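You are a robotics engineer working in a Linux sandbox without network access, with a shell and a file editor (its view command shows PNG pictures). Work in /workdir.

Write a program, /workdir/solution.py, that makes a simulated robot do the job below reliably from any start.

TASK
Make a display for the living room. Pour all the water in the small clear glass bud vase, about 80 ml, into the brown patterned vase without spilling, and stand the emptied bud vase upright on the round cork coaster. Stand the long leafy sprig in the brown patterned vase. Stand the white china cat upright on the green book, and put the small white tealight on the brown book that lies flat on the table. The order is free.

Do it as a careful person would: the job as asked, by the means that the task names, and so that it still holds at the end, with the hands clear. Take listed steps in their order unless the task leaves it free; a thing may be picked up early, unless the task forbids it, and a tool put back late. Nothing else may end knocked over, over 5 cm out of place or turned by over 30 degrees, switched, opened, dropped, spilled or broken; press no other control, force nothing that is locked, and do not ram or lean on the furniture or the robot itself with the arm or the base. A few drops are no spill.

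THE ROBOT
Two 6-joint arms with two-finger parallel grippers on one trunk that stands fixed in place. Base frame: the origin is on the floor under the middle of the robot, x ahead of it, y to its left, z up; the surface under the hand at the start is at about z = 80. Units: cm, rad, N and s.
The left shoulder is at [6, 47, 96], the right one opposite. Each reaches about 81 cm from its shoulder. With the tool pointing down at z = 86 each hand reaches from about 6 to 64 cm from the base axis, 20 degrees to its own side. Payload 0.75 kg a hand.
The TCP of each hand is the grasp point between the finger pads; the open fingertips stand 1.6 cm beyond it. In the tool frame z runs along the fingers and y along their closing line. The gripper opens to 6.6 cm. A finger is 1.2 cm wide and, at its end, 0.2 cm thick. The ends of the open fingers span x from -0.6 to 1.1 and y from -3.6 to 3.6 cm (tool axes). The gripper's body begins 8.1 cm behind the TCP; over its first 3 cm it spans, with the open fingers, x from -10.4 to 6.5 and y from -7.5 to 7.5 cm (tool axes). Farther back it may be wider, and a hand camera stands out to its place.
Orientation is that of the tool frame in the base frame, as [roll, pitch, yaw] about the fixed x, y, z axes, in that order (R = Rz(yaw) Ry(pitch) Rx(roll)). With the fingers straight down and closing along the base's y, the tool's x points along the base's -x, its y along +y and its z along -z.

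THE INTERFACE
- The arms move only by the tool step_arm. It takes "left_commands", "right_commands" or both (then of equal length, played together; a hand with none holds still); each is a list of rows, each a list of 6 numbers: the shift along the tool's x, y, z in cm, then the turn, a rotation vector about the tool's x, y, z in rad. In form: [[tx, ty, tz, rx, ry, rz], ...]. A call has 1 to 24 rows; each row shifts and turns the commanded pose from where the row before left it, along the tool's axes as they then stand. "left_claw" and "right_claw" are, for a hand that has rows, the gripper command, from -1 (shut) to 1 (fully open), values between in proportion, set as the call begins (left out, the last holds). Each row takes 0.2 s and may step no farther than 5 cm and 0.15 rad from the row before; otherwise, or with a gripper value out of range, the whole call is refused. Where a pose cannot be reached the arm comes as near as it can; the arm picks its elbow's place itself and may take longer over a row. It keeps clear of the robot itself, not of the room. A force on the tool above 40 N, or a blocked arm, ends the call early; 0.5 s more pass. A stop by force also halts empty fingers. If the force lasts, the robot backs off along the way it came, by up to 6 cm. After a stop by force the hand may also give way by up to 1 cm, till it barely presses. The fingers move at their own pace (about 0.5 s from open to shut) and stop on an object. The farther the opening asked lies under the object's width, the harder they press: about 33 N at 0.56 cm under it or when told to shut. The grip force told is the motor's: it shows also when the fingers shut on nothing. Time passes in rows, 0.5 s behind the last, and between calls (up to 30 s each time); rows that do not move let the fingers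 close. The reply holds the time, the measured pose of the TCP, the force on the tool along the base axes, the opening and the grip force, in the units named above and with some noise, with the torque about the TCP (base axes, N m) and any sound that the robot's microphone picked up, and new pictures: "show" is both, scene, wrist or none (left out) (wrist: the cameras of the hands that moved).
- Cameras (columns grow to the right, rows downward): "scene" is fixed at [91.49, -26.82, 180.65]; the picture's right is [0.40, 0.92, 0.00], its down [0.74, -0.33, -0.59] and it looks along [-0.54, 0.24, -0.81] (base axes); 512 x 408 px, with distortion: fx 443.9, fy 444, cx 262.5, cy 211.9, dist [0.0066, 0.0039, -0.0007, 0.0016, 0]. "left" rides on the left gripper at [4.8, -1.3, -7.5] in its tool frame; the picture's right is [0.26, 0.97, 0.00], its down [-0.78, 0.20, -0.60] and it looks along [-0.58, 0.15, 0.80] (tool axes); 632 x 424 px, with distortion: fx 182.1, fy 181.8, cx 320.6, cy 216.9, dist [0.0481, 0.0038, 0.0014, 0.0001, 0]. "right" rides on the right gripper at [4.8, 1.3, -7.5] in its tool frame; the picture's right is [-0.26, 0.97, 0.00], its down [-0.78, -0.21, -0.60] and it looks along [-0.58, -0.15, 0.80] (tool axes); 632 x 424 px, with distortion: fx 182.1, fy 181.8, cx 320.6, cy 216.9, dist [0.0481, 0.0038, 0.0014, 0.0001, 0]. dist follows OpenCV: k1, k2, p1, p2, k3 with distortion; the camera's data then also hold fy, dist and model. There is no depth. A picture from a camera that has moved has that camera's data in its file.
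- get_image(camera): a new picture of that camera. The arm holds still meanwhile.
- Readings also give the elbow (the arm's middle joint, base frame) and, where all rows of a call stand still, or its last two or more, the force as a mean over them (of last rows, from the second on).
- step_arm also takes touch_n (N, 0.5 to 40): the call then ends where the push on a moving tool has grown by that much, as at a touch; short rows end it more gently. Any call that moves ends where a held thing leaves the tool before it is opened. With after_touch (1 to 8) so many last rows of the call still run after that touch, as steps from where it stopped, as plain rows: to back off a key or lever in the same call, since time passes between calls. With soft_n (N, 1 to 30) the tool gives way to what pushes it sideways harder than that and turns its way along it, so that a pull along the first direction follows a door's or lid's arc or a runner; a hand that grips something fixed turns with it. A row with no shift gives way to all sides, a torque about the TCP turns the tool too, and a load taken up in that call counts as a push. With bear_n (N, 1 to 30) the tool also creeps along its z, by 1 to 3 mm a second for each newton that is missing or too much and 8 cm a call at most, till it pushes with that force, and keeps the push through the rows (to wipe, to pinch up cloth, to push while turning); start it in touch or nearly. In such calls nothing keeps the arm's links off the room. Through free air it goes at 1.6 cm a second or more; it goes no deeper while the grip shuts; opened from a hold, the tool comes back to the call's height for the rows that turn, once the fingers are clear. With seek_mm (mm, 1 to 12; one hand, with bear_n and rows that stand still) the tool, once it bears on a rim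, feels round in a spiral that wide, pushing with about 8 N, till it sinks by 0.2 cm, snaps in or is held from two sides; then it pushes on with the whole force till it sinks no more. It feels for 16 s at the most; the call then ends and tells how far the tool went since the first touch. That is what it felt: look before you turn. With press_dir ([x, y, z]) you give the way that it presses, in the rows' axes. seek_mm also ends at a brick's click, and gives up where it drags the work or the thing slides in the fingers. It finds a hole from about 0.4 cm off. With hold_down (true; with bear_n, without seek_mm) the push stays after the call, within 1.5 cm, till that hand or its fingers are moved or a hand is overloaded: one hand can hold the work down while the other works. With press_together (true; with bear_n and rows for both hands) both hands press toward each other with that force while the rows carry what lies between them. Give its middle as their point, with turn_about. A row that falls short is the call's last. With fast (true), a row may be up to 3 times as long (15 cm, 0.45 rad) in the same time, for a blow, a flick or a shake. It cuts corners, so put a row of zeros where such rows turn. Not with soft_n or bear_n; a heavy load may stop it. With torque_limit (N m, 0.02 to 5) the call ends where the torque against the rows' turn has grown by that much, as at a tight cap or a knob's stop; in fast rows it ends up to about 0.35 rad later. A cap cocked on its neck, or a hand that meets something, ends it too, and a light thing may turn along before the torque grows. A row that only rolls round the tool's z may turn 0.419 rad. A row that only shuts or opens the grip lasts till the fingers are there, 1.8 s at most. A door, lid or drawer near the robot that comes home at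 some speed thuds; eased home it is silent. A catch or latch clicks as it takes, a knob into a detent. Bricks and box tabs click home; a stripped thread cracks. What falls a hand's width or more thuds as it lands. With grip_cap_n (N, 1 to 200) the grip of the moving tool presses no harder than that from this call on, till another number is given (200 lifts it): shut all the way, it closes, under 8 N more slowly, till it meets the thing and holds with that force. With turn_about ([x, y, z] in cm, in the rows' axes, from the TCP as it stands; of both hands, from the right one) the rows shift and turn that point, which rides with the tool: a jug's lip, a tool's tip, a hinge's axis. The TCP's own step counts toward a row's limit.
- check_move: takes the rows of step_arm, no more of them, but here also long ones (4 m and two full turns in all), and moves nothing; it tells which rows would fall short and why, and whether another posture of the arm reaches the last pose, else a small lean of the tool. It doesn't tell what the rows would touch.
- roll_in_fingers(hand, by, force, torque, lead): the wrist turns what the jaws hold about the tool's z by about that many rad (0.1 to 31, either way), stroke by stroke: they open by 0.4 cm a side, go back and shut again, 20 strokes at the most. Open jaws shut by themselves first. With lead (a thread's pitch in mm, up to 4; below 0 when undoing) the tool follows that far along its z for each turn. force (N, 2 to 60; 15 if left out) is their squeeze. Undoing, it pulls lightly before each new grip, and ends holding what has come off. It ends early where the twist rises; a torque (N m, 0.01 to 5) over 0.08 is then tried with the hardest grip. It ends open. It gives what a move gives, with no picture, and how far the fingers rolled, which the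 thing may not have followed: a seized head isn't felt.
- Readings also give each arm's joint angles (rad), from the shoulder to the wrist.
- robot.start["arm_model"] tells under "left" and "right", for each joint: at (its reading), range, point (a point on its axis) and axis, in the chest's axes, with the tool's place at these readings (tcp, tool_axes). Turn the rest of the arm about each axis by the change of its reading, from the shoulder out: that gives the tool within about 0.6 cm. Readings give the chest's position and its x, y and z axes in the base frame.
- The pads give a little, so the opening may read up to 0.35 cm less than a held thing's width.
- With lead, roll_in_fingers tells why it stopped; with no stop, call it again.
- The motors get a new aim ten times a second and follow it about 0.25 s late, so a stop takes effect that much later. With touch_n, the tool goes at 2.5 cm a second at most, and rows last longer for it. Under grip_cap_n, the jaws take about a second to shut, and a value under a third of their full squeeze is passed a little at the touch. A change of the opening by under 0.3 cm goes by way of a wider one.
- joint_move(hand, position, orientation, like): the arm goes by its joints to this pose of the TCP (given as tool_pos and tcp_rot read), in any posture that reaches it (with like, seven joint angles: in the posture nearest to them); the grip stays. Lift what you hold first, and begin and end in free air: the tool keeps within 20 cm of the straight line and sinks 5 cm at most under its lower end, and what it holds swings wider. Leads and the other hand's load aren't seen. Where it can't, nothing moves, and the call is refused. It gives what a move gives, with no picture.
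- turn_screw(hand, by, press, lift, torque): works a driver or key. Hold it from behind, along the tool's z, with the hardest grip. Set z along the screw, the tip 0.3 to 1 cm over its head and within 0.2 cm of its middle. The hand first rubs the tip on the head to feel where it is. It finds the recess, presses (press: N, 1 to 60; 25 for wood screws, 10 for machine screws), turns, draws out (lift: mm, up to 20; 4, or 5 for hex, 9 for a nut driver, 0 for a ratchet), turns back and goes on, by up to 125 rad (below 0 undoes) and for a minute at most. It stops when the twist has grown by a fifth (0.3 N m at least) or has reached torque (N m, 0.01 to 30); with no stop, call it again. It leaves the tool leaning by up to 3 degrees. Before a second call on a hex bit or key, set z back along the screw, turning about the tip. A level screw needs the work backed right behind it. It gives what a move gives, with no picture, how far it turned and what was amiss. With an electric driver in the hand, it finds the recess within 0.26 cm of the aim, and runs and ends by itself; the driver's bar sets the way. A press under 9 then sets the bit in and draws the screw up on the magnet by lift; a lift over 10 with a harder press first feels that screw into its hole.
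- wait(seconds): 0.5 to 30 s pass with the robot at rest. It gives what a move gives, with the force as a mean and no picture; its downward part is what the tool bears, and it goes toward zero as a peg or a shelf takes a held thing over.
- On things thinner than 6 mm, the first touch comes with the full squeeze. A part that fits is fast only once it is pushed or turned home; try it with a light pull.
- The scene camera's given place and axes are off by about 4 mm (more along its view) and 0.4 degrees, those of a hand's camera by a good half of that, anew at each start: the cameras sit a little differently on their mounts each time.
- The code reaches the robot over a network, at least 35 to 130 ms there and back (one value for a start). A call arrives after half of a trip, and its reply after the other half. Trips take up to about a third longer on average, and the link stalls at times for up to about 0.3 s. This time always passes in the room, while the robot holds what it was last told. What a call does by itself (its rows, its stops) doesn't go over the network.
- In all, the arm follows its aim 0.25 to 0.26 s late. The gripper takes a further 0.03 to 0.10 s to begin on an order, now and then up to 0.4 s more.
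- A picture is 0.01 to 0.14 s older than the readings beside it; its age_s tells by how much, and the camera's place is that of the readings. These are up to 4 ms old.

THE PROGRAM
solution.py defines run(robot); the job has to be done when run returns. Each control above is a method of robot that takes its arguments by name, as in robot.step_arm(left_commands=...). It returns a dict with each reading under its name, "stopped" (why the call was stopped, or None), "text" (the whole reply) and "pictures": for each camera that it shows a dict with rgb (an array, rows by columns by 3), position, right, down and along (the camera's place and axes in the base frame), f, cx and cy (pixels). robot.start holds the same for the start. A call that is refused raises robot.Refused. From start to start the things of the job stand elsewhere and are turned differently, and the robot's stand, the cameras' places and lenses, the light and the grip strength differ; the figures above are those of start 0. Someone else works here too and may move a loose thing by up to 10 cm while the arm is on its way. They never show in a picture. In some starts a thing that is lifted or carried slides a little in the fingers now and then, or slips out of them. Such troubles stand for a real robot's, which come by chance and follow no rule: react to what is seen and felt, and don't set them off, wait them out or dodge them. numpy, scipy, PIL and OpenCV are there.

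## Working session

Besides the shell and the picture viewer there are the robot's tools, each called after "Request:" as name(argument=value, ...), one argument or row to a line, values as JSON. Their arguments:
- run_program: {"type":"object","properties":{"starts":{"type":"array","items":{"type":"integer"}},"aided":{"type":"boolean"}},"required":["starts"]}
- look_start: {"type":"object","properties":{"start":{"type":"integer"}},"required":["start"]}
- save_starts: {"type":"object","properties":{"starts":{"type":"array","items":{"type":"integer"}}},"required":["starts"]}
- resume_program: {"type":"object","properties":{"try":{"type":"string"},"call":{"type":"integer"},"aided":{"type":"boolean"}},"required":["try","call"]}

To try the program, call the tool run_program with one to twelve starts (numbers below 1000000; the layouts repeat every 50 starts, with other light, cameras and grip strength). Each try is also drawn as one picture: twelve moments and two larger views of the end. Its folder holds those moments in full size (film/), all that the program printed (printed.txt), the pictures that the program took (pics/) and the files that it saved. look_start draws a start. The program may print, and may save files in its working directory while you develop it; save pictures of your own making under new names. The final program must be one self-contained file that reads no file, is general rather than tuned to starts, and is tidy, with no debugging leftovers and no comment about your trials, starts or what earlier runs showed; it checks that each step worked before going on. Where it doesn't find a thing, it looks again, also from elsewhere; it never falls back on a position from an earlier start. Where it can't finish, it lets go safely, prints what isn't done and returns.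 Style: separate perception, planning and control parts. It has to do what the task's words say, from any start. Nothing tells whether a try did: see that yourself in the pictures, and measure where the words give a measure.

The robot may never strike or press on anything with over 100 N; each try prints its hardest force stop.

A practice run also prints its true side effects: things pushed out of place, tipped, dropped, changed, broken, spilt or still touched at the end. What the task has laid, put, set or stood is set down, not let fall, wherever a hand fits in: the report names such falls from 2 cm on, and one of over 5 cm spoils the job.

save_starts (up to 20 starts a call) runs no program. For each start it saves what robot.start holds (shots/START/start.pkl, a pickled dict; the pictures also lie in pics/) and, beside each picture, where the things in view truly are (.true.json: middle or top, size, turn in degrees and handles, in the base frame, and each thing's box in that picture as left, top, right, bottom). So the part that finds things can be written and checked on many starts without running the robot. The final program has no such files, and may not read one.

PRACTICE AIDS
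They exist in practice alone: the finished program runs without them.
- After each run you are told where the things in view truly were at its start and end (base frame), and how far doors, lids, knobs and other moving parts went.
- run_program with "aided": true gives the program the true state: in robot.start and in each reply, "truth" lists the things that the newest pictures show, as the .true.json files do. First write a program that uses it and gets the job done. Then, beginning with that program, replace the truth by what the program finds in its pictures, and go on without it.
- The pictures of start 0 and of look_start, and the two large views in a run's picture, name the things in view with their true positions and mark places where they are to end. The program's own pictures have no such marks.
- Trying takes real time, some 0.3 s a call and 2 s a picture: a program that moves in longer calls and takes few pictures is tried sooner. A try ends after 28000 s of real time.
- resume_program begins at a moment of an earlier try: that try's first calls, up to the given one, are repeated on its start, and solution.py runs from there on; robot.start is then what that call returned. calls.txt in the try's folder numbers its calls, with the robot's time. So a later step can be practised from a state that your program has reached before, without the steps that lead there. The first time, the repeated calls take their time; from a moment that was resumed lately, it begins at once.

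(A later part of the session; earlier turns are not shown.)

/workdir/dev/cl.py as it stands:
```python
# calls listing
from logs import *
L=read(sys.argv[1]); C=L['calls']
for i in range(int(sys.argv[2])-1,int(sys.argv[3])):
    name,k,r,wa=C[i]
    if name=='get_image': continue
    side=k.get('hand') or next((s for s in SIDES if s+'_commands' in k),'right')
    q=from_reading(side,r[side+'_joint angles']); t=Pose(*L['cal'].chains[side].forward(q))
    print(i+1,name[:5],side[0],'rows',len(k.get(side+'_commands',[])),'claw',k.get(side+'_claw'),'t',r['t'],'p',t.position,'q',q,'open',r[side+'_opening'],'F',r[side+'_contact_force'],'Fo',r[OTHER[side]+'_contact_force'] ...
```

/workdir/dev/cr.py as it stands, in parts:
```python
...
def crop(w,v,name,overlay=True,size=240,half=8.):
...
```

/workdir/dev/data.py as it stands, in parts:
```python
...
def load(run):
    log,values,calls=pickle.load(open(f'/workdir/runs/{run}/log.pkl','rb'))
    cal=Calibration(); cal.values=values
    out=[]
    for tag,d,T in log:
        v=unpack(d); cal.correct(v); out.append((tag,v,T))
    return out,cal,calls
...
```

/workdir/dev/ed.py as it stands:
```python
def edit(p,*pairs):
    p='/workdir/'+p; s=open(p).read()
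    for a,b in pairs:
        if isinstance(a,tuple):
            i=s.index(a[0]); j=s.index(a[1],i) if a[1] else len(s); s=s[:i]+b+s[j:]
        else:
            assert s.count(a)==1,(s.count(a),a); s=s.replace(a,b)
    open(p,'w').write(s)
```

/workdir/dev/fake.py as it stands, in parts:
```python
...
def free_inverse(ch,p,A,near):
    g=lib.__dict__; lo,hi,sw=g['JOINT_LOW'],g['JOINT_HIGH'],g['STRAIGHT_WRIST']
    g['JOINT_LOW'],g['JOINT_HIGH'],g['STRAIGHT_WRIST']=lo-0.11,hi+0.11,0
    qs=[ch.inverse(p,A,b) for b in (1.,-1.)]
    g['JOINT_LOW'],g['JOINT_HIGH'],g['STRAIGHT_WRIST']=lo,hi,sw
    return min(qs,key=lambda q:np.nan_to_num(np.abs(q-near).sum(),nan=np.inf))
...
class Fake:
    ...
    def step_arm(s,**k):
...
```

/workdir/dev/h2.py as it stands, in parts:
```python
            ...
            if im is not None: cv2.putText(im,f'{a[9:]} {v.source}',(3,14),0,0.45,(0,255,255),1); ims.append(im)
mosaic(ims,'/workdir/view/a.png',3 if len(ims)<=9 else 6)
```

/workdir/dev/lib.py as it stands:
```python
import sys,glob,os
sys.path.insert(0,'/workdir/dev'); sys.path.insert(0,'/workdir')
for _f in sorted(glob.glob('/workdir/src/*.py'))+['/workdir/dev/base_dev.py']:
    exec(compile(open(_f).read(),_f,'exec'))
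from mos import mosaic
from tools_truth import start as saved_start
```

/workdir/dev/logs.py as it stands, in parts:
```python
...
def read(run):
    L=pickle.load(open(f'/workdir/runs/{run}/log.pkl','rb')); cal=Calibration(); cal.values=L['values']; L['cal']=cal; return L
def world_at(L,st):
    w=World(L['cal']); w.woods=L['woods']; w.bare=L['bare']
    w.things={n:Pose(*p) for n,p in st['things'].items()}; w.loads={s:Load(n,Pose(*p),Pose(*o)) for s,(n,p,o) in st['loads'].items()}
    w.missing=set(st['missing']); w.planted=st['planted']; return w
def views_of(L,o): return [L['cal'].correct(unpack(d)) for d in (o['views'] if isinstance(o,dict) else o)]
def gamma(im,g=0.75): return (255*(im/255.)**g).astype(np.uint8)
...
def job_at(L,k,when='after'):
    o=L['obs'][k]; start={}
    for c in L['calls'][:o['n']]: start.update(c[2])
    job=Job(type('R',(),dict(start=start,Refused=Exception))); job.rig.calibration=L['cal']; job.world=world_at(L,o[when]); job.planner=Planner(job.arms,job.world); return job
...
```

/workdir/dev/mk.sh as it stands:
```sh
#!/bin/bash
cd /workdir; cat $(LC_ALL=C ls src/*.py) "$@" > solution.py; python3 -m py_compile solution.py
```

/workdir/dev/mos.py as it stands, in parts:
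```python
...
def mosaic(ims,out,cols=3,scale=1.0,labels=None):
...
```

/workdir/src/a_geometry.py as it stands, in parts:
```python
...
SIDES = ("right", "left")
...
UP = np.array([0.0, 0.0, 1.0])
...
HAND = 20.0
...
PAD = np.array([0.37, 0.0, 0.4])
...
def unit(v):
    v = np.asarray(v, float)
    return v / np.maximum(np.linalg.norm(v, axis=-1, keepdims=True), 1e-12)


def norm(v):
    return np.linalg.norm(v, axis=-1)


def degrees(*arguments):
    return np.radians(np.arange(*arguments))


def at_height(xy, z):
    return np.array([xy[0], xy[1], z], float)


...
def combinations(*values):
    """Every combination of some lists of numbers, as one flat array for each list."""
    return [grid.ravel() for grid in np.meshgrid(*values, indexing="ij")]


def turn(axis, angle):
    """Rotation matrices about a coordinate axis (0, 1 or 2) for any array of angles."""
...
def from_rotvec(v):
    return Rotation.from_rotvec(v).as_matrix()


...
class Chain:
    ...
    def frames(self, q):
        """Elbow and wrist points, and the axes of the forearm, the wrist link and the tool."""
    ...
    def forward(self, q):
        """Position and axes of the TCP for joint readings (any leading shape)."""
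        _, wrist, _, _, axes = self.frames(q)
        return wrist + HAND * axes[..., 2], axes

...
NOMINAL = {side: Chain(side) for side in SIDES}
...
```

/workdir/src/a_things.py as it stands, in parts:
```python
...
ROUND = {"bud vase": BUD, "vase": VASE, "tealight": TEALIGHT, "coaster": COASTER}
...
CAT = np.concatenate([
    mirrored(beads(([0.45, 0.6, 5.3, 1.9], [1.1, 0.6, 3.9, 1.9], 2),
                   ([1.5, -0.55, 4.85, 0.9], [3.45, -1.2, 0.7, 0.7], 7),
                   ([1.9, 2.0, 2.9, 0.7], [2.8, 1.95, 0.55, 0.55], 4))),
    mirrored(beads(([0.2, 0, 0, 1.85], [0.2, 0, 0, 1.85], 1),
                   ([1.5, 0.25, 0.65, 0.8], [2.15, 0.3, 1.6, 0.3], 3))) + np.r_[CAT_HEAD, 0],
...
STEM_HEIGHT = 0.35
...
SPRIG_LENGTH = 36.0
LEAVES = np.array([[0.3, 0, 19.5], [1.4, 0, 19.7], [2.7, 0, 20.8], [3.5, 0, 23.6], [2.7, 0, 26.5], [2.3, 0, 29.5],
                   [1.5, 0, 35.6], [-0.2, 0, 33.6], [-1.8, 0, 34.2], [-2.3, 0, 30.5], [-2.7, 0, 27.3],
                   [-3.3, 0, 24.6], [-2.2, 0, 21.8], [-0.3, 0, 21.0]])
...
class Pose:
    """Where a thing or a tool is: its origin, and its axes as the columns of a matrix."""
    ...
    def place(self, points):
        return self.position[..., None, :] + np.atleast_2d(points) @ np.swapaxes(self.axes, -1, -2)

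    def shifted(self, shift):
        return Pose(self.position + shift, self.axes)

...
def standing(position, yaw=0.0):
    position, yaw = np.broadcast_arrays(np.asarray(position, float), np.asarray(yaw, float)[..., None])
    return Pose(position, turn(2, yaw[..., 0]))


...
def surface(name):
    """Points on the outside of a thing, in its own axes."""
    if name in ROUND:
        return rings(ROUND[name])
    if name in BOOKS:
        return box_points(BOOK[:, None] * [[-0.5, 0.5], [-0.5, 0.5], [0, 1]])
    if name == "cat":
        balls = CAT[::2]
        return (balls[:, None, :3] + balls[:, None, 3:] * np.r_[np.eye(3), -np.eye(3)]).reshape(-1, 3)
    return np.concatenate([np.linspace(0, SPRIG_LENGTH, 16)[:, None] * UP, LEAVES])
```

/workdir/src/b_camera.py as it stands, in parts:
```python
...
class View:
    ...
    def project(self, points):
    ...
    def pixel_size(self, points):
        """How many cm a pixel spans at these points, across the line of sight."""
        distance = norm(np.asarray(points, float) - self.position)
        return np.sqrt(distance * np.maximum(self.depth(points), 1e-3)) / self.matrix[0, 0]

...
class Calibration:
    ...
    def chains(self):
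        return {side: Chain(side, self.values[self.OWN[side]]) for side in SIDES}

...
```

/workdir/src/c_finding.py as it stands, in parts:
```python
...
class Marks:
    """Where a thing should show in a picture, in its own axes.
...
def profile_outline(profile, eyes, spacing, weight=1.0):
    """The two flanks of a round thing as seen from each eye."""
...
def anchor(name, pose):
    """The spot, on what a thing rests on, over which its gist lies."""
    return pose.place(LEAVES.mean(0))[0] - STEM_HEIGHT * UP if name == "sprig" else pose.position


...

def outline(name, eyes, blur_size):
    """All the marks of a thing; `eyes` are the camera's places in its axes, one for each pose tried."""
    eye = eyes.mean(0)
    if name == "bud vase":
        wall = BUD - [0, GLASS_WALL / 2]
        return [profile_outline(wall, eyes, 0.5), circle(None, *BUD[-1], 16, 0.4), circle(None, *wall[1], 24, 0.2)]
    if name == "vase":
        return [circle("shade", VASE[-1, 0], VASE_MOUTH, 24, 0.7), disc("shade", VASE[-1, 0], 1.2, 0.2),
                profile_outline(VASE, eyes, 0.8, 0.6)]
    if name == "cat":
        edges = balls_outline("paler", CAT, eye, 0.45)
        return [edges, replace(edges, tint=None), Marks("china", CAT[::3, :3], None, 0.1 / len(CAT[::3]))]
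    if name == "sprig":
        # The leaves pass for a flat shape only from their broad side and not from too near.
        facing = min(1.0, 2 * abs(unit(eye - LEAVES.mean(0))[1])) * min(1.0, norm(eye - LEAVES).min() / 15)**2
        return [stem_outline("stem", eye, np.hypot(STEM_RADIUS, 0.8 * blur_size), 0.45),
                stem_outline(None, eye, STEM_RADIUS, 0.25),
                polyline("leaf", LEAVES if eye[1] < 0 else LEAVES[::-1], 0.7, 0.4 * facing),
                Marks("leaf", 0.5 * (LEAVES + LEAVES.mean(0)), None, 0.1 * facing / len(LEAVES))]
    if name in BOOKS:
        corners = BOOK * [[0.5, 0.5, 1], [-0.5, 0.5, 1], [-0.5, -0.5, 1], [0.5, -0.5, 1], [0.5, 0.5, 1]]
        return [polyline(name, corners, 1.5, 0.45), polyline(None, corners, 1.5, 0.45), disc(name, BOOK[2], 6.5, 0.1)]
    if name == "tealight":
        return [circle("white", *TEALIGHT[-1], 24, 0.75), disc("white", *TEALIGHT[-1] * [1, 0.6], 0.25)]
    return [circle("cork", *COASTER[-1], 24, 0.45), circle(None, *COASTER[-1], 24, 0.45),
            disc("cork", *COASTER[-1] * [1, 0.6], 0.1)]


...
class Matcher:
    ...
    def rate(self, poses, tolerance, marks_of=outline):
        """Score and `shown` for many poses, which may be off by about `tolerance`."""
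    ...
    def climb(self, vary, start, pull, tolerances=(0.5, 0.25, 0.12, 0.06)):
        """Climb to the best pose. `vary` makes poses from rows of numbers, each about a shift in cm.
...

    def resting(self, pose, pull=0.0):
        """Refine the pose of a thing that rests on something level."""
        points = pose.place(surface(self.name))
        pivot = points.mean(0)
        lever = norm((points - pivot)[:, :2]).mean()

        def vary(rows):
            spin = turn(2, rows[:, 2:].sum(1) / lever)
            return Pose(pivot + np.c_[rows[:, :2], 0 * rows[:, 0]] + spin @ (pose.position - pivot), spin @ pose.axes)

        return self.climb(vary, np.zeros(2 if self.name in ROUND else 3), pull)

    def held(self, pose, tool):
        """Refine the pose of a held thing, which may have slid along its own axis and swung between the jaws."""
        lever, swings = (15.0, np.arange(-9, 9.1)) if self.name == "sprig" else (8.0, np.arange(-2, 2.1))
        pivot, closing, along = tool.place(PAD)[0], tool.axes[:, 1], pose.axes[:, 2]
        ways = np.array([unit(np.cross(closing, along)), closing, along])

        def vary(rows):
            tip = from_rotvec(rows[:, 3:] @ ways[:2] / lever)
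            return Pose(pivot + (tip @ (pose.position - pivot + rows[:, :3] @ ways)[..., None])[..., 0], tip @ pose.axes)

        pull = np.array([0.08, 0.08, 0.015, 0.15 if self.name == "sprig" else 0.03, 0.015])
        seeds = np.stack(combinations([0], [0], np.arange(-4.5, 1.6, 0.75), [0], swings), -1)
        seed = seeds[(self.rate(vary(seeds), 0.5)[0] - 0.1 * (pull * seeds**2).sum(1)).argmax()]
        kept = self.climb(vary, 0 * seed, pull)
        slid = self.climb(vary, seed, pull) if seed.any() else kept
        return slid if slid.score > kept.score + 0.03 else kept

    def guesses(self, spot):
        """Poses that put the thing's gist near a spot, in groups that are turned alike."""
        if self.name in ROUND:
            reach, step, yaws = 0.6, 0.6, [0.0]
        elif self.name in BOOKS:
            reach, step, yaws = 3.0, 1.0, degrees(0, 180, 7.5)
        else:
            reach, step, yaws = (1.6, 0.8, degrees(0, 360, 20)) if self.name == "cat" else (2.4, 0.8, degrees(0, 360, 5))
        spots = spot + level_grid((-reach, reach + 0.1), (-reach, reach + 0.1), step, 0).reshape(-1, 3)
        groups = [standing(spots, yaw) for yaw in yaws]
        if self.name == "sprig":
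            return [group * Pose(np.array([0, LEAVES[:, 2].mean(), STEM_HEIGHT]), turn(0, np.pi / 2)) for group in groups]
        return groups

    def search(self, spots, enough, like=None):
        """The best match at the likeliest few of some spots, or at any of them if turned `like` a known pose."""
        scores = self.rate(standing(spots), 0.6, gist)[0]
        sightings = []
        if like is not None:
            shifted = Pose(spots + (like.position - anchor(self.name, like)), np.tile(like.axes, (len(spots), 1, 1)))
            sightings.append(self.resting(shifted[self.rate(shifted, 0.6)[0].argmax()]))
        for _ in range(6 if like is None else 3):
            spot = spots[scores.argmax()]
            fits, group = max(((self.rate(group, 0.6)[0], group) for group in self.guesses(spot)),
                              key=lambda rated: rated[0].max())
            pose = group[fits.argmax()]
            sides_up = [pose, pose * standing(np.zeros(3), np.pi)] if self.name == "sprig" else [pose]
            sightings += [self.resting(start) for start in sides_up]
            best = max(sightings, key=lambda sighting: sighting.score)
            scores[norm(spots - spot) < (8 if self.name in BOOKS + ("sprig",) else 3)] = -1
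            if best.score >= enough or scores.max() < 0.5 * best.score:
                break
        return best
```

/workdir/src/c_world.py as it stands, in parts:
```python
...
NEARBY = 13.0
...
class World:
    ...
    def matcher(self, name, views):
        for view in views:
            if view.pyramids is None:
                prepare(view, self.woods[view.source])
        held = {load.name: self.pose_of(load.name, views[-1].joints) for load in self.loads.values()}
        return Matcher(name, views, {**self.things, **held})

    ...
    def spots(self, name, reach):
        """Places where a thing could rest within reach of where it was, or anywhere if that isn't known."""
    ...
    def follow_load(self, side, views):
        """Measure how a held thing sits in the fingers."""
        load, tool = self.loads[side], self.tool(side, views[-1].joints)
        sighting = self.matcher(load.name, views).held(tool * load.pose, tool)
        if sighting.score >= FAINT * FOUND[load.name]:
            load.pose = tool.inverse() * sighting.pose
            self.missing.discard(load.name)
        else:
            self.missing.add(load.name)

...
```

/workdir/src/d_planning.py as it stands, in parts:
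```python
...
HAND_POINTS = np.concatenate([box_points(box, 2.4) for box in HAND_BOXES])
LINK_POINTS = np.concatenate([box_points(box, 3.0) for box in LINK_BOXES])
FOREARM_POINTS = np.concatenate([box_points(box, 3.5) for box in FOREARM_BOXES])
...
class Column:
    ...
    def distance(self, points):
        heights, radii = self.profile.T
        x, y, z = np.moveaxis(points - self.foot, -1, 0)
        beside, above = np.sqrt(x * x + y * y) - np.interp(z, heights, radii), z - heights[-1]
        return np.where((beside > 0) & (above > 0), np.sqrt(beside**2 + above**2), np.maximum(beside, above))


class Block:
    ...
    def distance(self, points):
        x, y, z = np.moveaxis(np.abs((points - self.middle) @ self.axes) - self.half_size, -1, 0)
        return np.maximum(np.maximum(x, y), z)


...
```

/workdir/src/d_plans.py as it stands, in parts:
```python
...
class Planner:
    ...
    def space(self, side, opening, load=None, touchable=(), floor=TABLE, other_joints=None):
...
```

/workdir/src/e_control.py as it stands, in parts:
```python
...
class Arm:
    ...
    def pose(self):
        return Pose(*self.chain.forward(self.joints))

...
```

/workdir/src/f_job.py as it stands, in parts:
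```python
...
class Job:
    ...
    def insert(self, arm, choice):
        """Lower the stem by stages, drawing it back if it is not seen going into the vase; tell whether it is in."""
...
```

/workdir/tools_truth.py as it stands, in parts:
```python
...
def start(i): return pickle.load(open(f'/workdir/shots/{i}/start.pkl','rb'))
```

```bash
cd /workdir/dev; export OMP_NUM_THREADS=1; cat > tp.py <<'EOF'
# the commanded path of a call and its clearance: RUN call obs
from logs import *
from fake import free_inverse
def path_of(L,n):
    name,k,r,wa=L['calls'][n-1]; side=next(s for s in SIDES if s+'_commands' in k)
    prev=None
    for c in L['calls'][:n][::-1][:1]: q=c[3][side][1]
    qs=[q]
    for row in k[side+'_commands'][::-1]:
        p,A=NOMINAL[side].forward(qs[-1]); A0=A@from_rotvec(row[3:]).T; qs.append(free_inverse(NOMINAL[side],p-A0@row[:3],A0,qs[-1]))
    return side,np.array(qs[::-1])
def forward_path(L,n,q):
    name,k,r,wa=L['calls'][n-1]; side=next(s for s in SIDES if s+'_commands' in k); qs=[q]
    for row in k[side+'_commands']:
        p,A=NOMINAL[side].forward(qs[-1]); qs.append(free_inverse(NOMINAL[side],p+A@row[:3],A@from_rotvec(row[3:]),qs[-1]))
    return side,np.array(qs)
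if __name__=='__main__':
    L=read(sys.argv[1]); n=int(sys.argv[2]); job=job_at(L,int(sys.argv[3]))
    side=next(s for s in SIDES if s+'_commands' in L['calls'][n-1][1])
    side,qs=forward_path(L,n,L['calls'][n-2][3][side][1]); ch=L['cal'].chains[side]
    sp=job.planner.space(side,6.0)
    for q in qs:
        _,wrist,fa,link,tool=ch.frames(q); tcp=wrist+HAND*tool[:,2]; o=sp.obstacles['vase']
        print(q,tcp,'z',tool[:,2],'x',tool[:,0],[round(float(o.distance(Pose(a,b).place(P)).min()),1) for P,a,b in ((sp.tips,tcp,tool),(HAND_POINTS,tcp,tool),(LINK_POINTS,wrist,link),(FOREARM_POINTS,wrist,fa))])
    print(L['calls'][n-1][2]['text'][:900]); print(job.world.things['vase'].position)
EOF
python3 tp.py 017_start55 87 4
```

```text
[ 0.36 -0.81  1.84  0.24  1.54 -0.36] [ 22.37 -36.21 120.52] z [ 0.45  0.38 -0.81] x [-0.57 -0.58 -0.59] [43.5, 50.2, 55.7, 60.3]
[ 0.38 -0.77  1.82  0.22  1.52 -0.42] [ 23.68 -35.6  120.39] z [ 0.44  0.37 -0.82] x [-0.51 -0.64 -0.57] [42.3, 49.0, 54.4, 59.0]
[ 0.4  -0.73  1.81  0.21  1.5  -0.49] [ 24.71 -35.   120.12] z [ 0.43  0.37 -0.82] x [-0.46 -0.69 -0.55] [41.3, 47.9, 53.3, 57.9]
[ 0.42 -0.69  1.8   0.2   1.49 -0.56] [ 25.72 -34.36 119.8 ] z [ 0.42  0.36 -0.83] x [-0.41 -0.74 -0.53] [40.3, 46.7, 52.1, 56.7]
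[ 0.44 -0.63  1.79  0.18  1.46 -0.66] [ 27.28 -33.29 119.22] z [ 0.41  0.36 -0.84] x [-0.31 -0.81 -0.5 ] [38.4, 44.9, 50.2, 54.8]
[ 0.47 -0.57  1.77  0.17  1.43 -0.77] [ 28.79 -32.13 118.53] z [ 0.4   0.35 -0.85] x [-0.21 -0.87 -0.45] [36.3, 42.9, 48.3, 52.9]
[ 0.49 -0.51  1.76  0.15  1.4  -0.88] [ 30.39 -30.77 117.63] z [ 0.38  0.34 -0.86] x [-0.09 -0.91 -0.4 ] [33.9, 40.6, 46.0, 50.6]
[ 0.52 -0.44  1.74  0.14  1.36 -1.  ] [ 31.9  -29.33 116.59] z [ 0.37  0.33 -0.87] x [ 0.03 -0.94 -0.34] [31.5, 38.4, 43.7, 48.3]
[ 0.55 -0.38  1.72  0.12  1.33 -1.11] [ 33.25 -27.87 115.46] z [ 0.36  0.32 -0.88] x [ 0.15 -0.95 -0.28] [29.0, 35.9, 41.3, 45.9]
[ 0.57 -0.32  1.71  0.11  1.3  -1.22] [ 34.5  -26.35 114.21] z [ 0.35  0.31 -0.89] x [ 0.27 -0.94 -0.22] [26.5, 33.2, 38.9, 43.6]
[ 0.6  -0.26  1.69  0.09  1.27 -1.33] [ 35.59 -24.84 112.88] z [ 0.33  0.3  -0.89] x [ 0.38 -0.91 -0.16] [24.0, 30.7, 36.6, 41.3]
[ 0.63 -0.2   1.68  0.08  1.24 -1.43] [ 36.58 -23.3  111.45] z [ 0.32  0.29 -0.9 ] x [ 0.49 -0.87 -0.1 ] [21.5, 28.2, 34.2, 38.9]
[ 0.65 -0.14  1.66  0.06  1.22 -1.53] [ 37.42 -21.78 109.96] z [ 0.31  0.27 -0.91] x [ 0.59 -0.81 -0.04] [19.0, 25.7, 31.9, 36.6]
[ 0.68 -0.08  1.65  0.05  1.19 -1.64] [ 38.15 -20.24 108.37] z [ 0.31  0.26 -0.91] x [ 0.68 -0.73  0.02] [16.6, 23.4, 29.5, 34.3]
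[ 0.7  -0.02  1.63  0.04  1.16 -1.74] [ 38.75 -18.74 106.75] z [ 0.3   0.25 -0.92] x [ 0.76 -0.65  0.07] [14.4, 21.2, 27.2, 32.1]
[ 0.72  0.03  1.62  0.02  1.13 -1.84] [ 39.24 -17.24 105.03] z [ 0.29  0.24 -0.93] x [ 0.83 -0.55  0.11] [12.2, 18.8, 25.0, 29.9]
[ 0.75  0.09  1.6   0.01  1.11 -1.93] [ 39.6  -15.8  103.29] z [ 0.28  0.23 -0.93] x [ 0.88 -0.45  0.16] [10.1, 16.5, 22.7, 27.7]
[ 0.77  0.14  1.59 -0.01  1.08 -2.03] [ 39.85 -14.37 101.47] z [ 0.28  0.22 -0.94] x [ 0.92 -0.33  0.19] [8.4, 14.2, 20.5, 25.5]
[ 0.79  0.19  1.58 -0.02  1.05 -2.12] [ 39.99 -13.    99.63] z [ 0.27  0.21 -0.94] x [ 0.95 -0.22  0.22] [7.3, 12.1, 18.3, 23.4]
[ 0.82  0.25  1.56 -0.03  1.03 -2.22] [ 40.03 -11.66  97.73] z [ 0.26  0.2  -0.94] x [ 0.96 -0.1   0.25] [5.9, 9.8, 16.2, 21.4]
[ 0.84  0.3   1.55 -0.04  1.   -2.31] [ 39.96 -10.4   95.81] z [ 0.26  0.19 -0.95] x [0.96 0.02 0.27] [5.2, 7.5, 14.0, 19.3]
[ 0.86  0.35  1.54 -0.06  0.98 -2.4 ] [39.8  -9.17 93.83] z [ 0.25  0.18 -0.95] x [0.95 0.14 0.28] [4.9, 5.6, 12.0, 17.4]
[ 0.88  0.4   1.53 -0.07  0.96 -2.48] [39.58 -8.18 92.12] z [ 0.25  0.17 -0.95] x [0.93 0.24 0.28] [5.1, 4.6, 10.5, 15.9]
[ 0.9   0.44  1.51 -0.08  0.93 -2.55] [39.29 -7.22 90.37] z [ 0.24  0.16 -0.96] x [0.89 0.34 0.29] [5.0, 4.1, 9.2, 14.5]
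[ 0.92  0.49  1.5  -0.09  0.91 -2.65] [38.85 -6.12 88.2 ] z [ 0.24  0.15 -0.96] x [0.84 0.46 0.28] [4.6, 2.8, 8.2, 13.1]
t: 208.8
left_tool_pos: [28.82, 9.97, 106.25]
left_tcp_rot: [-3.0, 0.728, 2.28]
left_contact_force: [-1.2, 4.4, 2.6]
left_torque: [0.18, 0.24, -0.01]
left_opening: 6.59
left_grip_force: 0.0
left_joint angles: [0.995, -0.176, 0.0, 1.934, 0.089, 0.649, 0.028]
left_elbow: [6.48, 46.19, 126.48]
right_tool_pos: [38.06, -7.16, 87.27]
right_tcp_rot: [-3.108, -0.229, 0.461]
right_contact_force: [-9.1, -12.1, 1.7]
right_torque: [-0.22, 0.3, -0.09]
right_opening: 5.99
right_grip_force: 0.0
right_joint angles: [0.922, 0.501, 0.0, 1.51, -0.089, 0.913, -2.639]
right_elbow: [17.95, -31.35, 119.61]
right joints allow a turn about the tool's z of: [5.585, -0.349]
chest position: [-0.0, -0.0, 95.99]
chest axes: [[1.0, 0.0, 0.0], [0.0, 1.0, 0.0], [0.0, 0.0, 1.0]]
[49.91 -4.09 80.  ]
```

```bash
cd /workdir/dev; export OMP_NUM_THREADS=1; python3 - <<'EOF'
from logs import *
L=read('017_start55'); rows=L['calls'][86][1]['right_commands']
for t in L['calls'][87][2]['truth']:
    if 'vase' in t['name']: print(t)
open('/workdir/solution.py','w').write('''
ROWS=%r
def run(robot):
    cuts=[0,12,14,16,17,18,19,20,21,22,23,24]
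    for a,b in zip(cuts[:-1],cuts[1:]):
        r=robot.step_arm(right_commands=ROWS[a:b],show="both" if b>=20 else "none")
        print(b,r["right_tool_pos"],r["right_contact_force"],[(t["name"][:5],t["centre"],t.get("tilt")) for t in r.get("truth",[]) if "vase" in t["name"]])
'''%rows)
EOF
sed -n 84,90p /workdir/runs/017_start55/calls.txt | cut -c1-150
```

```text
{'name': 'bud vase', 'centre': [55.6, -25.6, 87.5], 'size': [6.9, 6.9, 15.0], 'yaw': 31.0, 'tilt': 0, 'foot_top_z': [80.0, 95.0]}
{'name': 'brown patterned vase', 'centre': [50.9, -7.4, 84.9], 'size': [9.9, 9.6, 19.0], 'yaw': 33.0, 'tilt': 85, 'foot_top_z': [77.5, 92.2]}
84 198.3 s step_arm
85 201.6 s step_arm
86 203.4 s step_arm
87 208.8 s step_arm
88 209.6 s step_arm
89 209.7 s get_image
90 209.8 s get_image
```

Request:
resume_program(
  try="017_start55",
  call=86,
  aided=true,
)

```text
start 55: the program ran to its end; ended at 215 s after 11 calls; force stops 0; side effects: carved vase tipped; picture: runs/018_start55/film.png
truly, at the start (base frame, cm): bud vase middle [55.4, -23.1, 87.5], turned 35.0 degrees; brown patterned vase middle [49.2, -4.1, 89.5], turned 57.0 degrees; coaster middle [39.4, -23.0, 80.3], turned 167.0 degrees; bay sprig middle [65.1, -6.0, 80.5], turned 0.0 degrees; white china cat middle [36.2, 9.0, 85.1], turned 29.0 degrees; book middle [38.5, 30.3, 81.2], turned -180.0 degrees; tealight middle [38.2, -5.9, 80.8], turned 43.0 degrees; book middle [38.5, -41.7, 81.2], turned -180.0 degrees
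truly, at the end (base frame, cm): bud vase middle [55.6, -25.6, 87.5], turned 31.0 degrees; brown patterned vase middle [50.9, -7.4, 84.9], turned 33.0 degrees; coaster middle [39.4, -23.0, 80.3], turned 167.0 degrees; bay sprig middle [65.1, -6.0, 80.5], turned 0.0 degrees; white china cat middle [38.5, 30.2, 87.5], turned -30.0 degrees; book middle [38.5, 30.3, 81.2], turned -179.0 degrees; tealight middle [38.2, -5.9, 80.8], turned 43.0 degrees; book middle [38.5, -41.7, 81.2], turned -180.0 degrees; third table drawer middle [53.5, -17.0, 68.6], slid to 0.0 (shut 0.0, open 34.0); pencil middle [75.0, -10.0, 80.4], turned -78.0 degrees; sponge middle [65.0, -36.0, 81.6]; nail dish middle [79.0, 7.0, 80.8], turned -90.0 degrees
truly, parts that move: water mister trigger turns from 0 (shut) to 20 (open) degrees: -0 at the start, -0 to -0 on the way, -0 at the end; third table drawer slides from 0 (shut) to 340 (open) mm: 0 at the start, 0 to 0 on the way, 0 at the end; right table drawer slides from 0 (shut) to 340 (open) mm: 0 at the start, 0 to 0 on the way, 0 at the end; second table drawer slides from 0 (shut) to 340 (open) mm: 0 at the start, 0 to 0 on the way, 0 at the end; radio tuning knob turns from 0 (shut) to 270 (open) degrees: 0 at the start, 0 to 0 on the way, 0 at the end; radio volume knob turns from 0 (shut) to 270 (open) degrees: 0 at the start, 0 to 0 on the way, 0 at the end
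12 [36.45, -22.44, 108.98] [-7.7, -7.7, -4.7] [('bud v', [55.4, -23.1, 87.5], 0), ('brown', [49.2, -4.1, 89.5], 0)]
14 [37.75, -19.41, 105.78] [-9.4, -8.1, -4.8] [('bud v', [55.4, -23.1, 87.5], 0), ('brown', [49.2, -4.1, 89.5], 0)]
16 [38.62, -16.7, 102.38] [-8.6, -9.7, -3.7] [('bud v', [55.4, -23.1, 87.5], 0), ('brown', [49.2, -4.1, 89.5], 0)]
17 [38.85, -15.3, 100.58] [-8.7, -9.1, -3.1] [('bud v', [55.6, -25.6, 87.5], 0), ('brown', [51.6, -8.5, 85.0], 84)]
18 [39.1, -13.99, 98.78] [-9.2, -10.2, -2.3] [('bud v', [55.6, -25.6, 87.5], 0), ('brown', [50.8, -7.2, 84.9], 87)]
19 [39.12, -12.54, 96.99] [-3.7, -3.4, 2.4] [('bud v', [55.6, -25.6, 87.5], 0), ('brown', [50.9, -7.4, 84.9], 85)]
20 [39.1, -11.36, 94.89] [-8.7, -11.3, -1.7] [('bud v', [55.6, -25.6, 87.5], 0), ('brown', [50.9, -7.4, 84.9], 85)]
21 [39.01, -10.21, 92.91] [-8.8, -10.5, 0.0] [('bud v', [55.6, -25.6, 87.5], 0), ('brown', [50.9, -7.4, 84.9], 85)]
22 [38.86, -9.22, 91.25] [-8.4, -10.9, 0.6] [('bud v', [55.6, -25.6, 87.5], 0), ('brown', [50.9, -7.4, 84.9], 85)]
23 [38.6, -8.38, 89.73] [-3.0, -5.0, 3.2] [('bud v', [55.6, -25.6, 87.5], 0), ('brown', [50.9, -7.4, 84.9], 85)]
24 [38.03, -7.62, 87.22] [-9.3, -11.6, 1.6] [('bud v', [55.6, -25.6, 87.5], 0), ('brown', [50.9, -7.4, 84.9], 85)]
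```

```bash
cd /workdir; dev/mk.sh; ls runs/018_start55/film; cat runs/018_start55/calls.txt | tail -12 | tr '\n' ';'; cd dev; python3 - <<'EOF'
import glob,cv2,numpy as np
fs=sorted(glob.glob('/workdir/runs/018_start55/film/*'))
ims=[]
for f in fs[2:8]:
    im=cv2.imread(f); im=(255*(im/255.)**0.7).astype(np.uint8); h,w=im.shape[:2]
    im=cv2.resize(im[int(h*0.15):int(h*0.95),int(w*0.2):int(w*0.85)],(420,412)); cv2.putText(im,f.split('/')[-1],(4,16),0,0.5,(0,255,255),1); ims.append(im)
cv2.imwrite('/workdir/view/a.png',np.vstack([np.hstack(ims[:3]),np.hstack(ims[3:])]))
EOF
```

```text
00_0s.png
01_20s.png
02_33s.png
03_52s.png
04_75s.png
05_87s.png
06_107s.png
07_127s.png
08_185s.png
09_212s.png
10_214s.png
11_215s.png
86 203.4 s step_arm;87 206.4 s step_arm;88 207.4 s step_arm;89 208.4 s step_arm;90 209.2 s step_arm;91 210.0 s step_arm;92 211.0 s step_arm;93 211.9 s step_arm;94 212.7 s step_arm;95 213.5 s step_arm;96 214.3 s step_arm;97 215.1 s step_arm;
```

View /workdir/view/a.png

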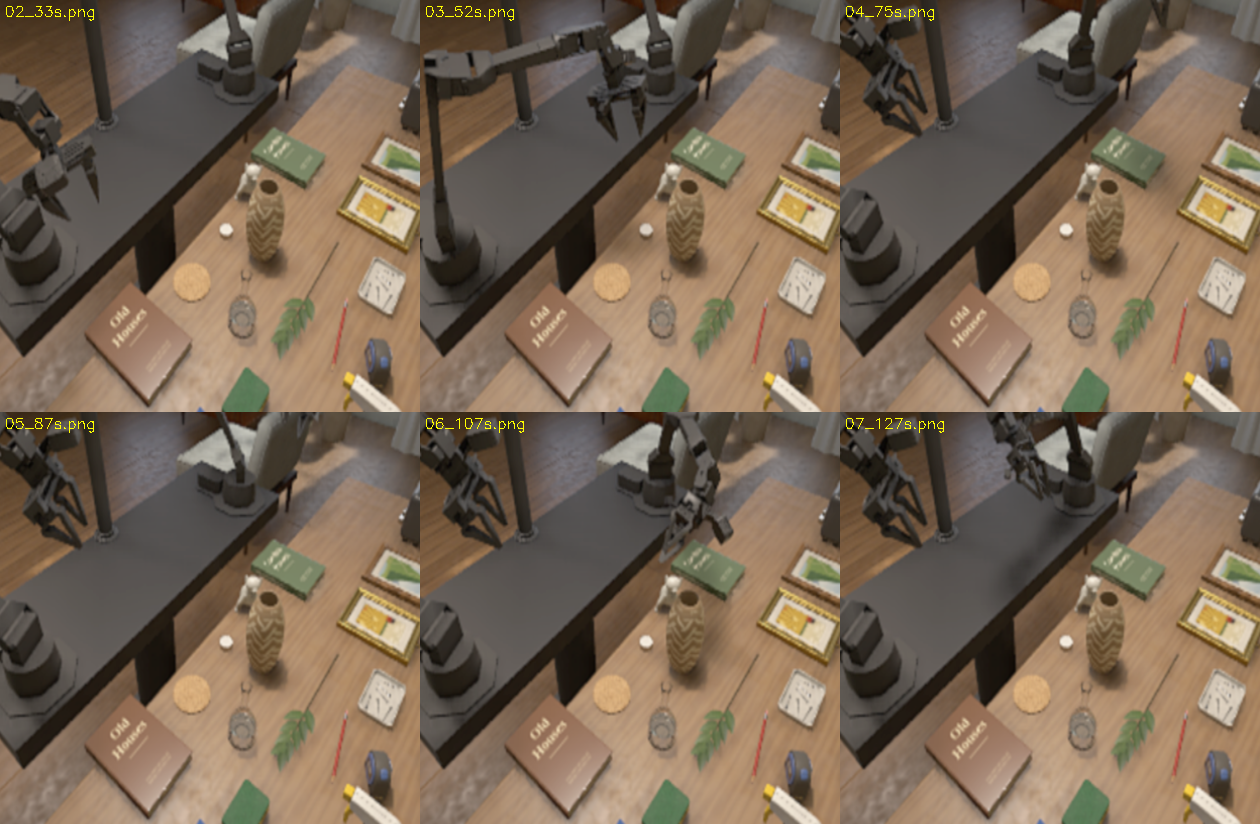

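```bash
cd /workdir/dev; export OMP_NUM_THREADS=1; python3 cl.py 017_start35 66 71 | cut -c1-200; python3 - <<'EOF'
from logs import *
L=read('017_start35')
for i in range(66,73):
    print(i+1,[{k:v for k,v in t.items() if k!='box'} for t in L['calls'][i][2].get('truth',[]) if 'cat' in t['name']])
o=L['obs'][4]; vs=views_of(L,o); ims=[]; c=np.array([34.6,17.3,82.5])
for v in vs:
    u=v.project(c); r=9/v.pixel_size(c)
    if not (0<u[0]<v.size[0] and 0<u[1]<v.size[1]): continue
    s=300/(2*r); M=np.array([[s,0,150-s*u[0]],[0,s,150-s*u[1]]]); im=cv2.warpAffine(gamma(v.rgb),M,(300,300),flags=cv2.INTER_CUBIC)[...,::-1].copy(); cv2.putText(im,v.source,(3,14),0,0.45,(0,255,255),1); ims.append(im)
mosaic(ims,'/workdir/view/a.png',4)
EOF
```

```text
66 step_ l rows 6 claw -1.0 t 176.1 p [40.56 11.02 88.55] q [-0.8   0.58  1.3   0.    1.28 -2.6 ] open 3.85 F [-2.3, 2.9, 5.2] Fo [-3.4, -7.7, -3.1]   
67 step_ l rows 8 claw None t 178.2 p [40.75 10.98 93.  ] q [-0.8   0.55  1.21  0.    1.42 -2.6 ] open 3.85 F [-2.0, 0.3, -10.8] Fo [-3.9, -5.7, -2.4]   
68 step_ l rows 24 claw None t 181.2 p [39.55 19.03 94.94] q [-0.69  0.3   1.53 -0.    1.33 -1.61] open 0.01 F [-13.1, 11.2, -4.9] Fo [1.5, 4.9, 4.6] stopped in row 13 (left hand): the held thing left
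69 joint l rows 0 claw None t 182.0 p [39.62 18.86 94.91] q [-0.69  0.31  1.53 -0.    1.32 -1.61] open 0.01 F [7.6, -7.1, 2.7] Fo [2.3, 3.8, 4.6]   
70 step_ l rows 4 claw 1.0 t 183.7 p [39.6  18.95 94.89] q [-0.69  0.31  1.53 -0.    1.32 -1.61] open 6.58 F [3.3, -2.2, -2.1] Fo [0.4, 3.2, 3.8]   
71 step_ l rows 10 claw None t 186.3 p [ 39.53  18.96 106.81] q [-0.69  0.28  1.18  0.    1.71 -1.61] open 6.58 F [-15.6, 13.0, -10.6] Fo [1.3, 2.2, 3.4]   
67 [{'name': 'white china cat', 'centre': [40.9, 11.5, 89.7], 'size': [8.2, 5.1, 10.3], 'yaw': -72.0, 'tilt': 0, 'foot_top_z': [84.5, 94.9]}]
68 [{'name': 'white china cat', 'centre': [34.6, 17.3, 82.5], 'size': [8.2, 5.1, 10.3], 'yaw': -121.0, 'tilt': 88, 'foot_top_z': [79.8, 85.2]}]
69 [{'name': 'white china cat', 'centre': [34.6, 17.3, 82.5], 'size': [8.2, 5.1, 10.3], 'yaw': -121.0, 'tilt': 88, 'foot_top_z': [79.8, 85.2]}]
70 [{'name': 'white china cat', 'centre': [34.6, 17.3, 82.5], 'size': [8.2, 5.1, 10.3], 'yaw': -121.0, 'tilt': 88, 'foot_top_z': [79.8, 85.2]}]
71 [{'name': 'white china cat', 'centre': [34.6, 17.3, 82.5], 'size': [8.2, 5.1, 10.3], 'yaw': -121.0, 'tilt': 88, 'foot_top_z': [79.8, 85.2]}]
72 [{'name': 'white china cat', 'centre': [34.6, 17.3, 82.5], 'size': [8.2, 5.1, 10.3], 'yaw': -121.0, 'tilt': 88, 'foot_top_z': [79.8, 85.2]}]
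73 [{'name': 'white china cat', 'centre': [34.6, 17.3, 82.5], 'size': [8.2, 5.1, 10.3], 'yaw': -121.0, 'tilt': 88, 'foot_top_z': [79.8, 85.2]}]
```

View /workdir/view/a.png

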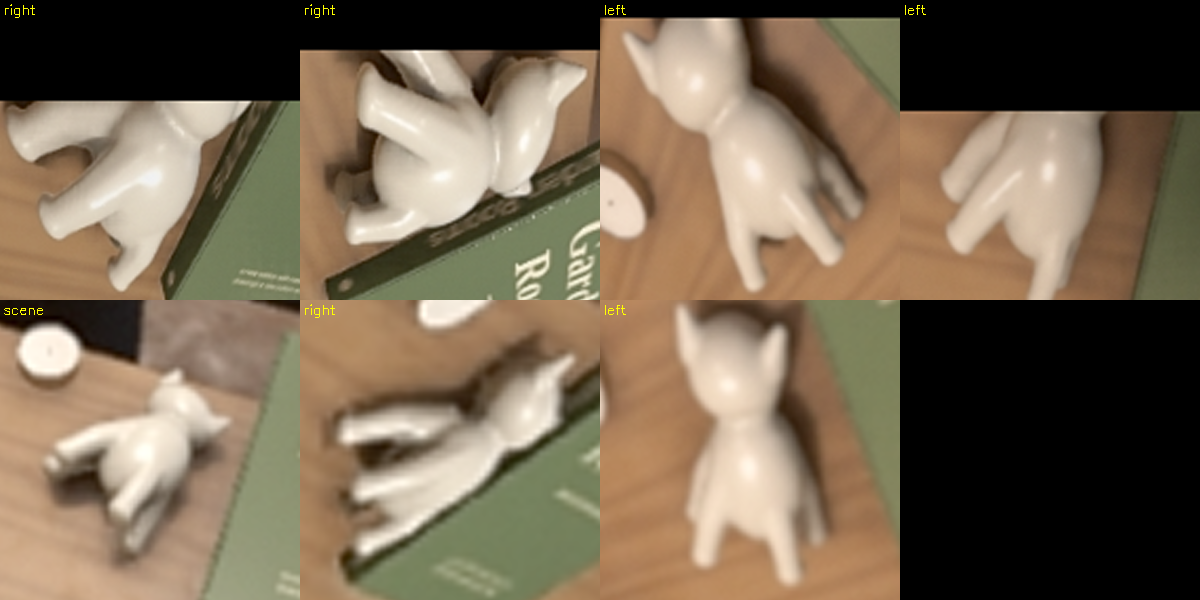

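```bash
cd /workdir; cat > /tmp/e1.py <<'EOF'
import sys; sys.path.insert(0,'/workdir/dev')
from ed import edit
edit('src/a_things.py',
('''    return np.concatenate([np.linspace(0, SPRIG_LENGTH, 16)[:, None] * UP, LEAVES])
''','''    return np.concatenate([np.linspace(0, SPRIG_LENGTH, 16)[:, None] * UP, LEAVES])


def toppled(name, pose):
    """Whether a thing that ought to stand lies or leans."""
    return name != "sprig" and pose.axes[2, 2] < 0.97


def lying_poses(name):
    """The ways in which a thing can lie on its side, with its middle over the origin."""
    middle, poses = surface(name).mean(0), []
    for roll in [0.0] if name in ROUND else degrees(0, 360, 45):
        axes = turn(1, degrees(70, 111, 2)) @ turn(2, roll)
        heights = -((surface(name) - middle) @ axes[:, 2].T).min(0)
        poses.append(Pose(heights[:, None] * UP - axes @ middle, axes)[heights.argmin()])
    return poses
'''))
edit('src/c_finding.py',
('''    return pose.place(LEAVES.mean(0))[0] - STEM_HEIGHT * UP if name == "sprig" else pose.position
''','''    if toppled(name, pose):
        points = pose.place(surface(name))
        return at_height(points.mean(0), points[:, 2].min())
    return pose.place(LEAVES.mean(0))[0] - STEM_HEIGHT * UP if name == "sprig" else pose.position
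'''),
('''def outline(name, eyes, blur_size):
''','''def sketch(name, eyes, blur_size):
    """Marks that are quick to rate and tell roughly how a thing lies."""
    return [Marks("china", CAT[:, :3], None, 1 / len(CAT))] if name == "cat" else [profile_outline(ROUND[name], eyes, 1.2)]


def outline(name, eyes, blur_size):
'''),
(('    def resting(self, pose, pull=0.0):','    def guesses(self, spot):'),
'''    def resting(self, pose, pull=0.0):
        """Refine the pose of a thing that rests on something level; a toppled one may also roll and tip."""
        own = surface(self.name)
        points = pose.place(own)
        pivot = points.mean(0)
        lever = norm((points - pivot)[:, :2]).mean()

        def vary(rows):
            x, y, yaw, roll, pitch = np.pad(rows, [(0, 0), (0, 5 - rows.shape[1])]).T
            spin = from_rotvec(np.c_[roll, pitch, yaw] / lever)
            poses = Pose(pivot + np.c_[x, y, 0 * x] + spin @ (pose.position - pivot), spin @ pose.axes)
            return poses.shifted((points[:, 2].min() - poses.place(own)[..., 2].min(1))[:, None] * UP)

        return self.climb(vary, np.zeros(5 if toppled(self.name, pose) else 2 if self.name in ROUND else 3), pull)

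    def held(self, pose, tool, widest):
        """Refine the pose of a held thing, which may have slid along its axis and swung by `widest` between the jaws."""
        lever = 15.0 if self.name == "sprig" else 8.0
        pivot, closing, along = tool.place(PAD)[0], tool.axes[:, 1], pose.axes[:, 2]
        ways = np.array([unit(np.cross(closing, along)), closing, along])

        def vary(rows):
            tip = from_rotvec(rows[:, 3:] @ ways[:2] / lever)
            return Pose(pivot + (tip @ (pose.position - pivot + rows[:, :3] @ ways)[..., None])[..., 0], tip @ pose.axes)

        pull, steps = np.array([0.08, 0.08, 0.015, 0.15 if self.name == "sprig" else 0.03, 0.015]), round(widest * lever)
        groups = [np.stack(combinations([0], [0], np.arange(-4.5, 1.6, 0.75), [0], [swung]), -1)
                  for swung in range(-steps, steps + 1)]
        seeds, fits = np.concatenate(groups), np.concatenate([self.rate(vary(group), 0.5)[0] for group in groups])
        seed = seeds[(fits - np.minimum(0.05, 0.1 * (pull * seeds**2).sum(1))).argmax()]
        kept = self.climb(vary, 0 * seed, pull)
        slid = self.climb(vary, seed, pull) if seed.any() else kept
        return slid if slid.score > kept.score + 0.03 else kept

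'''),
('''                break
        return best
''','''                break
        return best

    def search_fallen(self, spots):
        """The best match for a thing that lies on its side at one of some spots."""
        groups = [standing(spots, yaw) * lying for lying in lying_poses(self.name) for yaw in degrees(0, 360, 15)]
        starts = [group[self.rate(group, 0.7, sketch)[0].argmax()] for group in groups]
        starts.sort(key=lambda start: -self.rate(start[None], 0.7)[0][0])
        return max((self.resting(start) for start in starts[:6]), key=lambda sighting: sighting.score)
'''))
edit('src/c_world.py',
('.held(tool * load.pose, tool)','.held(tool * load.pose, tool, widest)'),
('''        load, tool = self.loads[side], self.tool(side, views[-1].joints)
''','''        load, tool = self.loads[side], self.tool(side, views[-1].joints)
        widest = 1.8 if toppled(load.name, load.origin) else 0.6 if load.name == "sprig" else 0.25
'''))
EOF
python3 /tmp/e1.py; cd dev; export OMP_NUM_THREADS=1; cat > f1.py <<'EOF'
# fallen search on a logged obs: name RUN:k ...
from cr import *
name=sys.argv[1]; ims=[]
for a in sys.argv[2:]:
    run,k=a.split(':'); L=read(run); o=L['obs'][int(k)]; w=world_at(L,o['before']); vs=views_of(L,o); t=time.process_time()
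    s=w.matcher(name,vs).search_fallen(w.spots(name,NEARBY)); w.things[name]=s.pose
    T=o['truth'][{'cat':'white china cat','vase':'brown patterned vase'}.get(name,name)]
    print(a,len(vs),'%.2f/%.1f'%(s.score,s.shown),'mid',s.pose.place({'cat':5.15,'vase':9.5,'bud vase':7.5}[name]*UP)[0],'tilt %.0f'%np.degrees(np.arccos(s.pose.axes[2,2])),'up',s.pose.axes[2],'truth',T['centre'],T['tilt'],'%.1fs'%(time.process_time()-t))
    n=0
    for v in vs[::-1]:
        im=crop(w,v,name,half=9. if name=='cat' else 14.,size=240)
        if im is not None and n<3: ims.append(im); n+=1
mosaic(ims,'/workdir/view/a.png',6)
EOF
python3 -c "
from lib import *
for n in ('cat','vase','bud vase'):
    for p in lying_poses(n): print(n,p.axes[2],p.place(surface(n)).mean(0))"
python3 f1.py cat 017_start35:3 017_start35:4 017_start35:5 017_start35:0; cp ../view/a.png ../view/b.png; python3 f1.py vase 017_start55:11 017_start55:12 017_start55:13 017_start55:0; python3 -c "
import cv2,numpy as np
a,b=cv2.imread('/workdir/view/b.png'),cv2.imread('/workdir/view/a.png'); cv2.imwrite('/workdir/view/a.png',np.vstack([a,b]))"
```

```text
cat [-0.99  0.   -0.1 ] [-0.    0.    3.41]
cat [-0.7   0.7  -0.17] [-0.    0.    2.88]
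cat [-0.    1.    0.07] [-0.    0.    2.23]
cat [ 0.68  0.68 -0.28] [-0.   -0.    2.79]
cat [ 0.97  0.   -0.24] [-0.   -0.    3.33]
cat [ 0.68 -0.68 -0.28] [-0.   0.   2.9]
cat [ 0.   -0.99 -0.1 ] [-0.   -0.    2.54]
cat [-0.7  -0.7  -0.17] [ 0.   -0.    2.79]
vase [-1.    0.    0.03] [-0.   -0.    4.89]
bud vase [-0.98  0.   -0.17] [-0.    0.    2.58]
017_start35:3 3 0.56/1.3 mid [34.69 17.24 82.48] tilt 90 up [-0.01  1.   -0.01] truth [34.6, 17.3, 82.5] 88 3.9s
017_start35:4 7 0.56/3.6 mid [34.76 17.24 82.38] tilt 89 up [0.03 1.   0.01] truth [34.6, 17.3, 82.5] 88 9.5s
017_start35:5 11 0.56/4.6 mid [34.74 17.27 82.38] tilt 89 up [0.03 1.   0.02] truth [34.6, 17.3, 82.5] 88 15.4s
017_start35:0 3 0.23/1.6 mid [41.23 11.95 84.51] tilt 112 up [-0.92  0.09 -0.38] truth [40.6, 11.5, 85.1] 0 4.2s
017_start55:11 3 0.34/1.7 mid [51.49 -7.11 84.91] tilt 84 up [-0.99 -0.08  0.1 ] truth [50.9, -7.4, 84.9] 85 1.2s
017_start55:12 7 0.37/4.9 mid [51.72 -7.23 84.93] tilt 84 up [-0.99  0.01  0.1 ] truth [50.9, -7.4, 84.9] 85 2.6s
017_start55:13 11 0.42/9.3 mid [51.71 -7.23 84.94] tilt 84 up [-0.99 -0.02  0.1 ] truth [50.9, -7.4, 84.9] 85 4.4s
017_start55:0 3 0.23/1.7 mid [58.12 -2.67 84.87] tilt 87 up [-1.   -0.05  0.06] truth [49.2, -4.1, 89.5] 0 1.2s
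```

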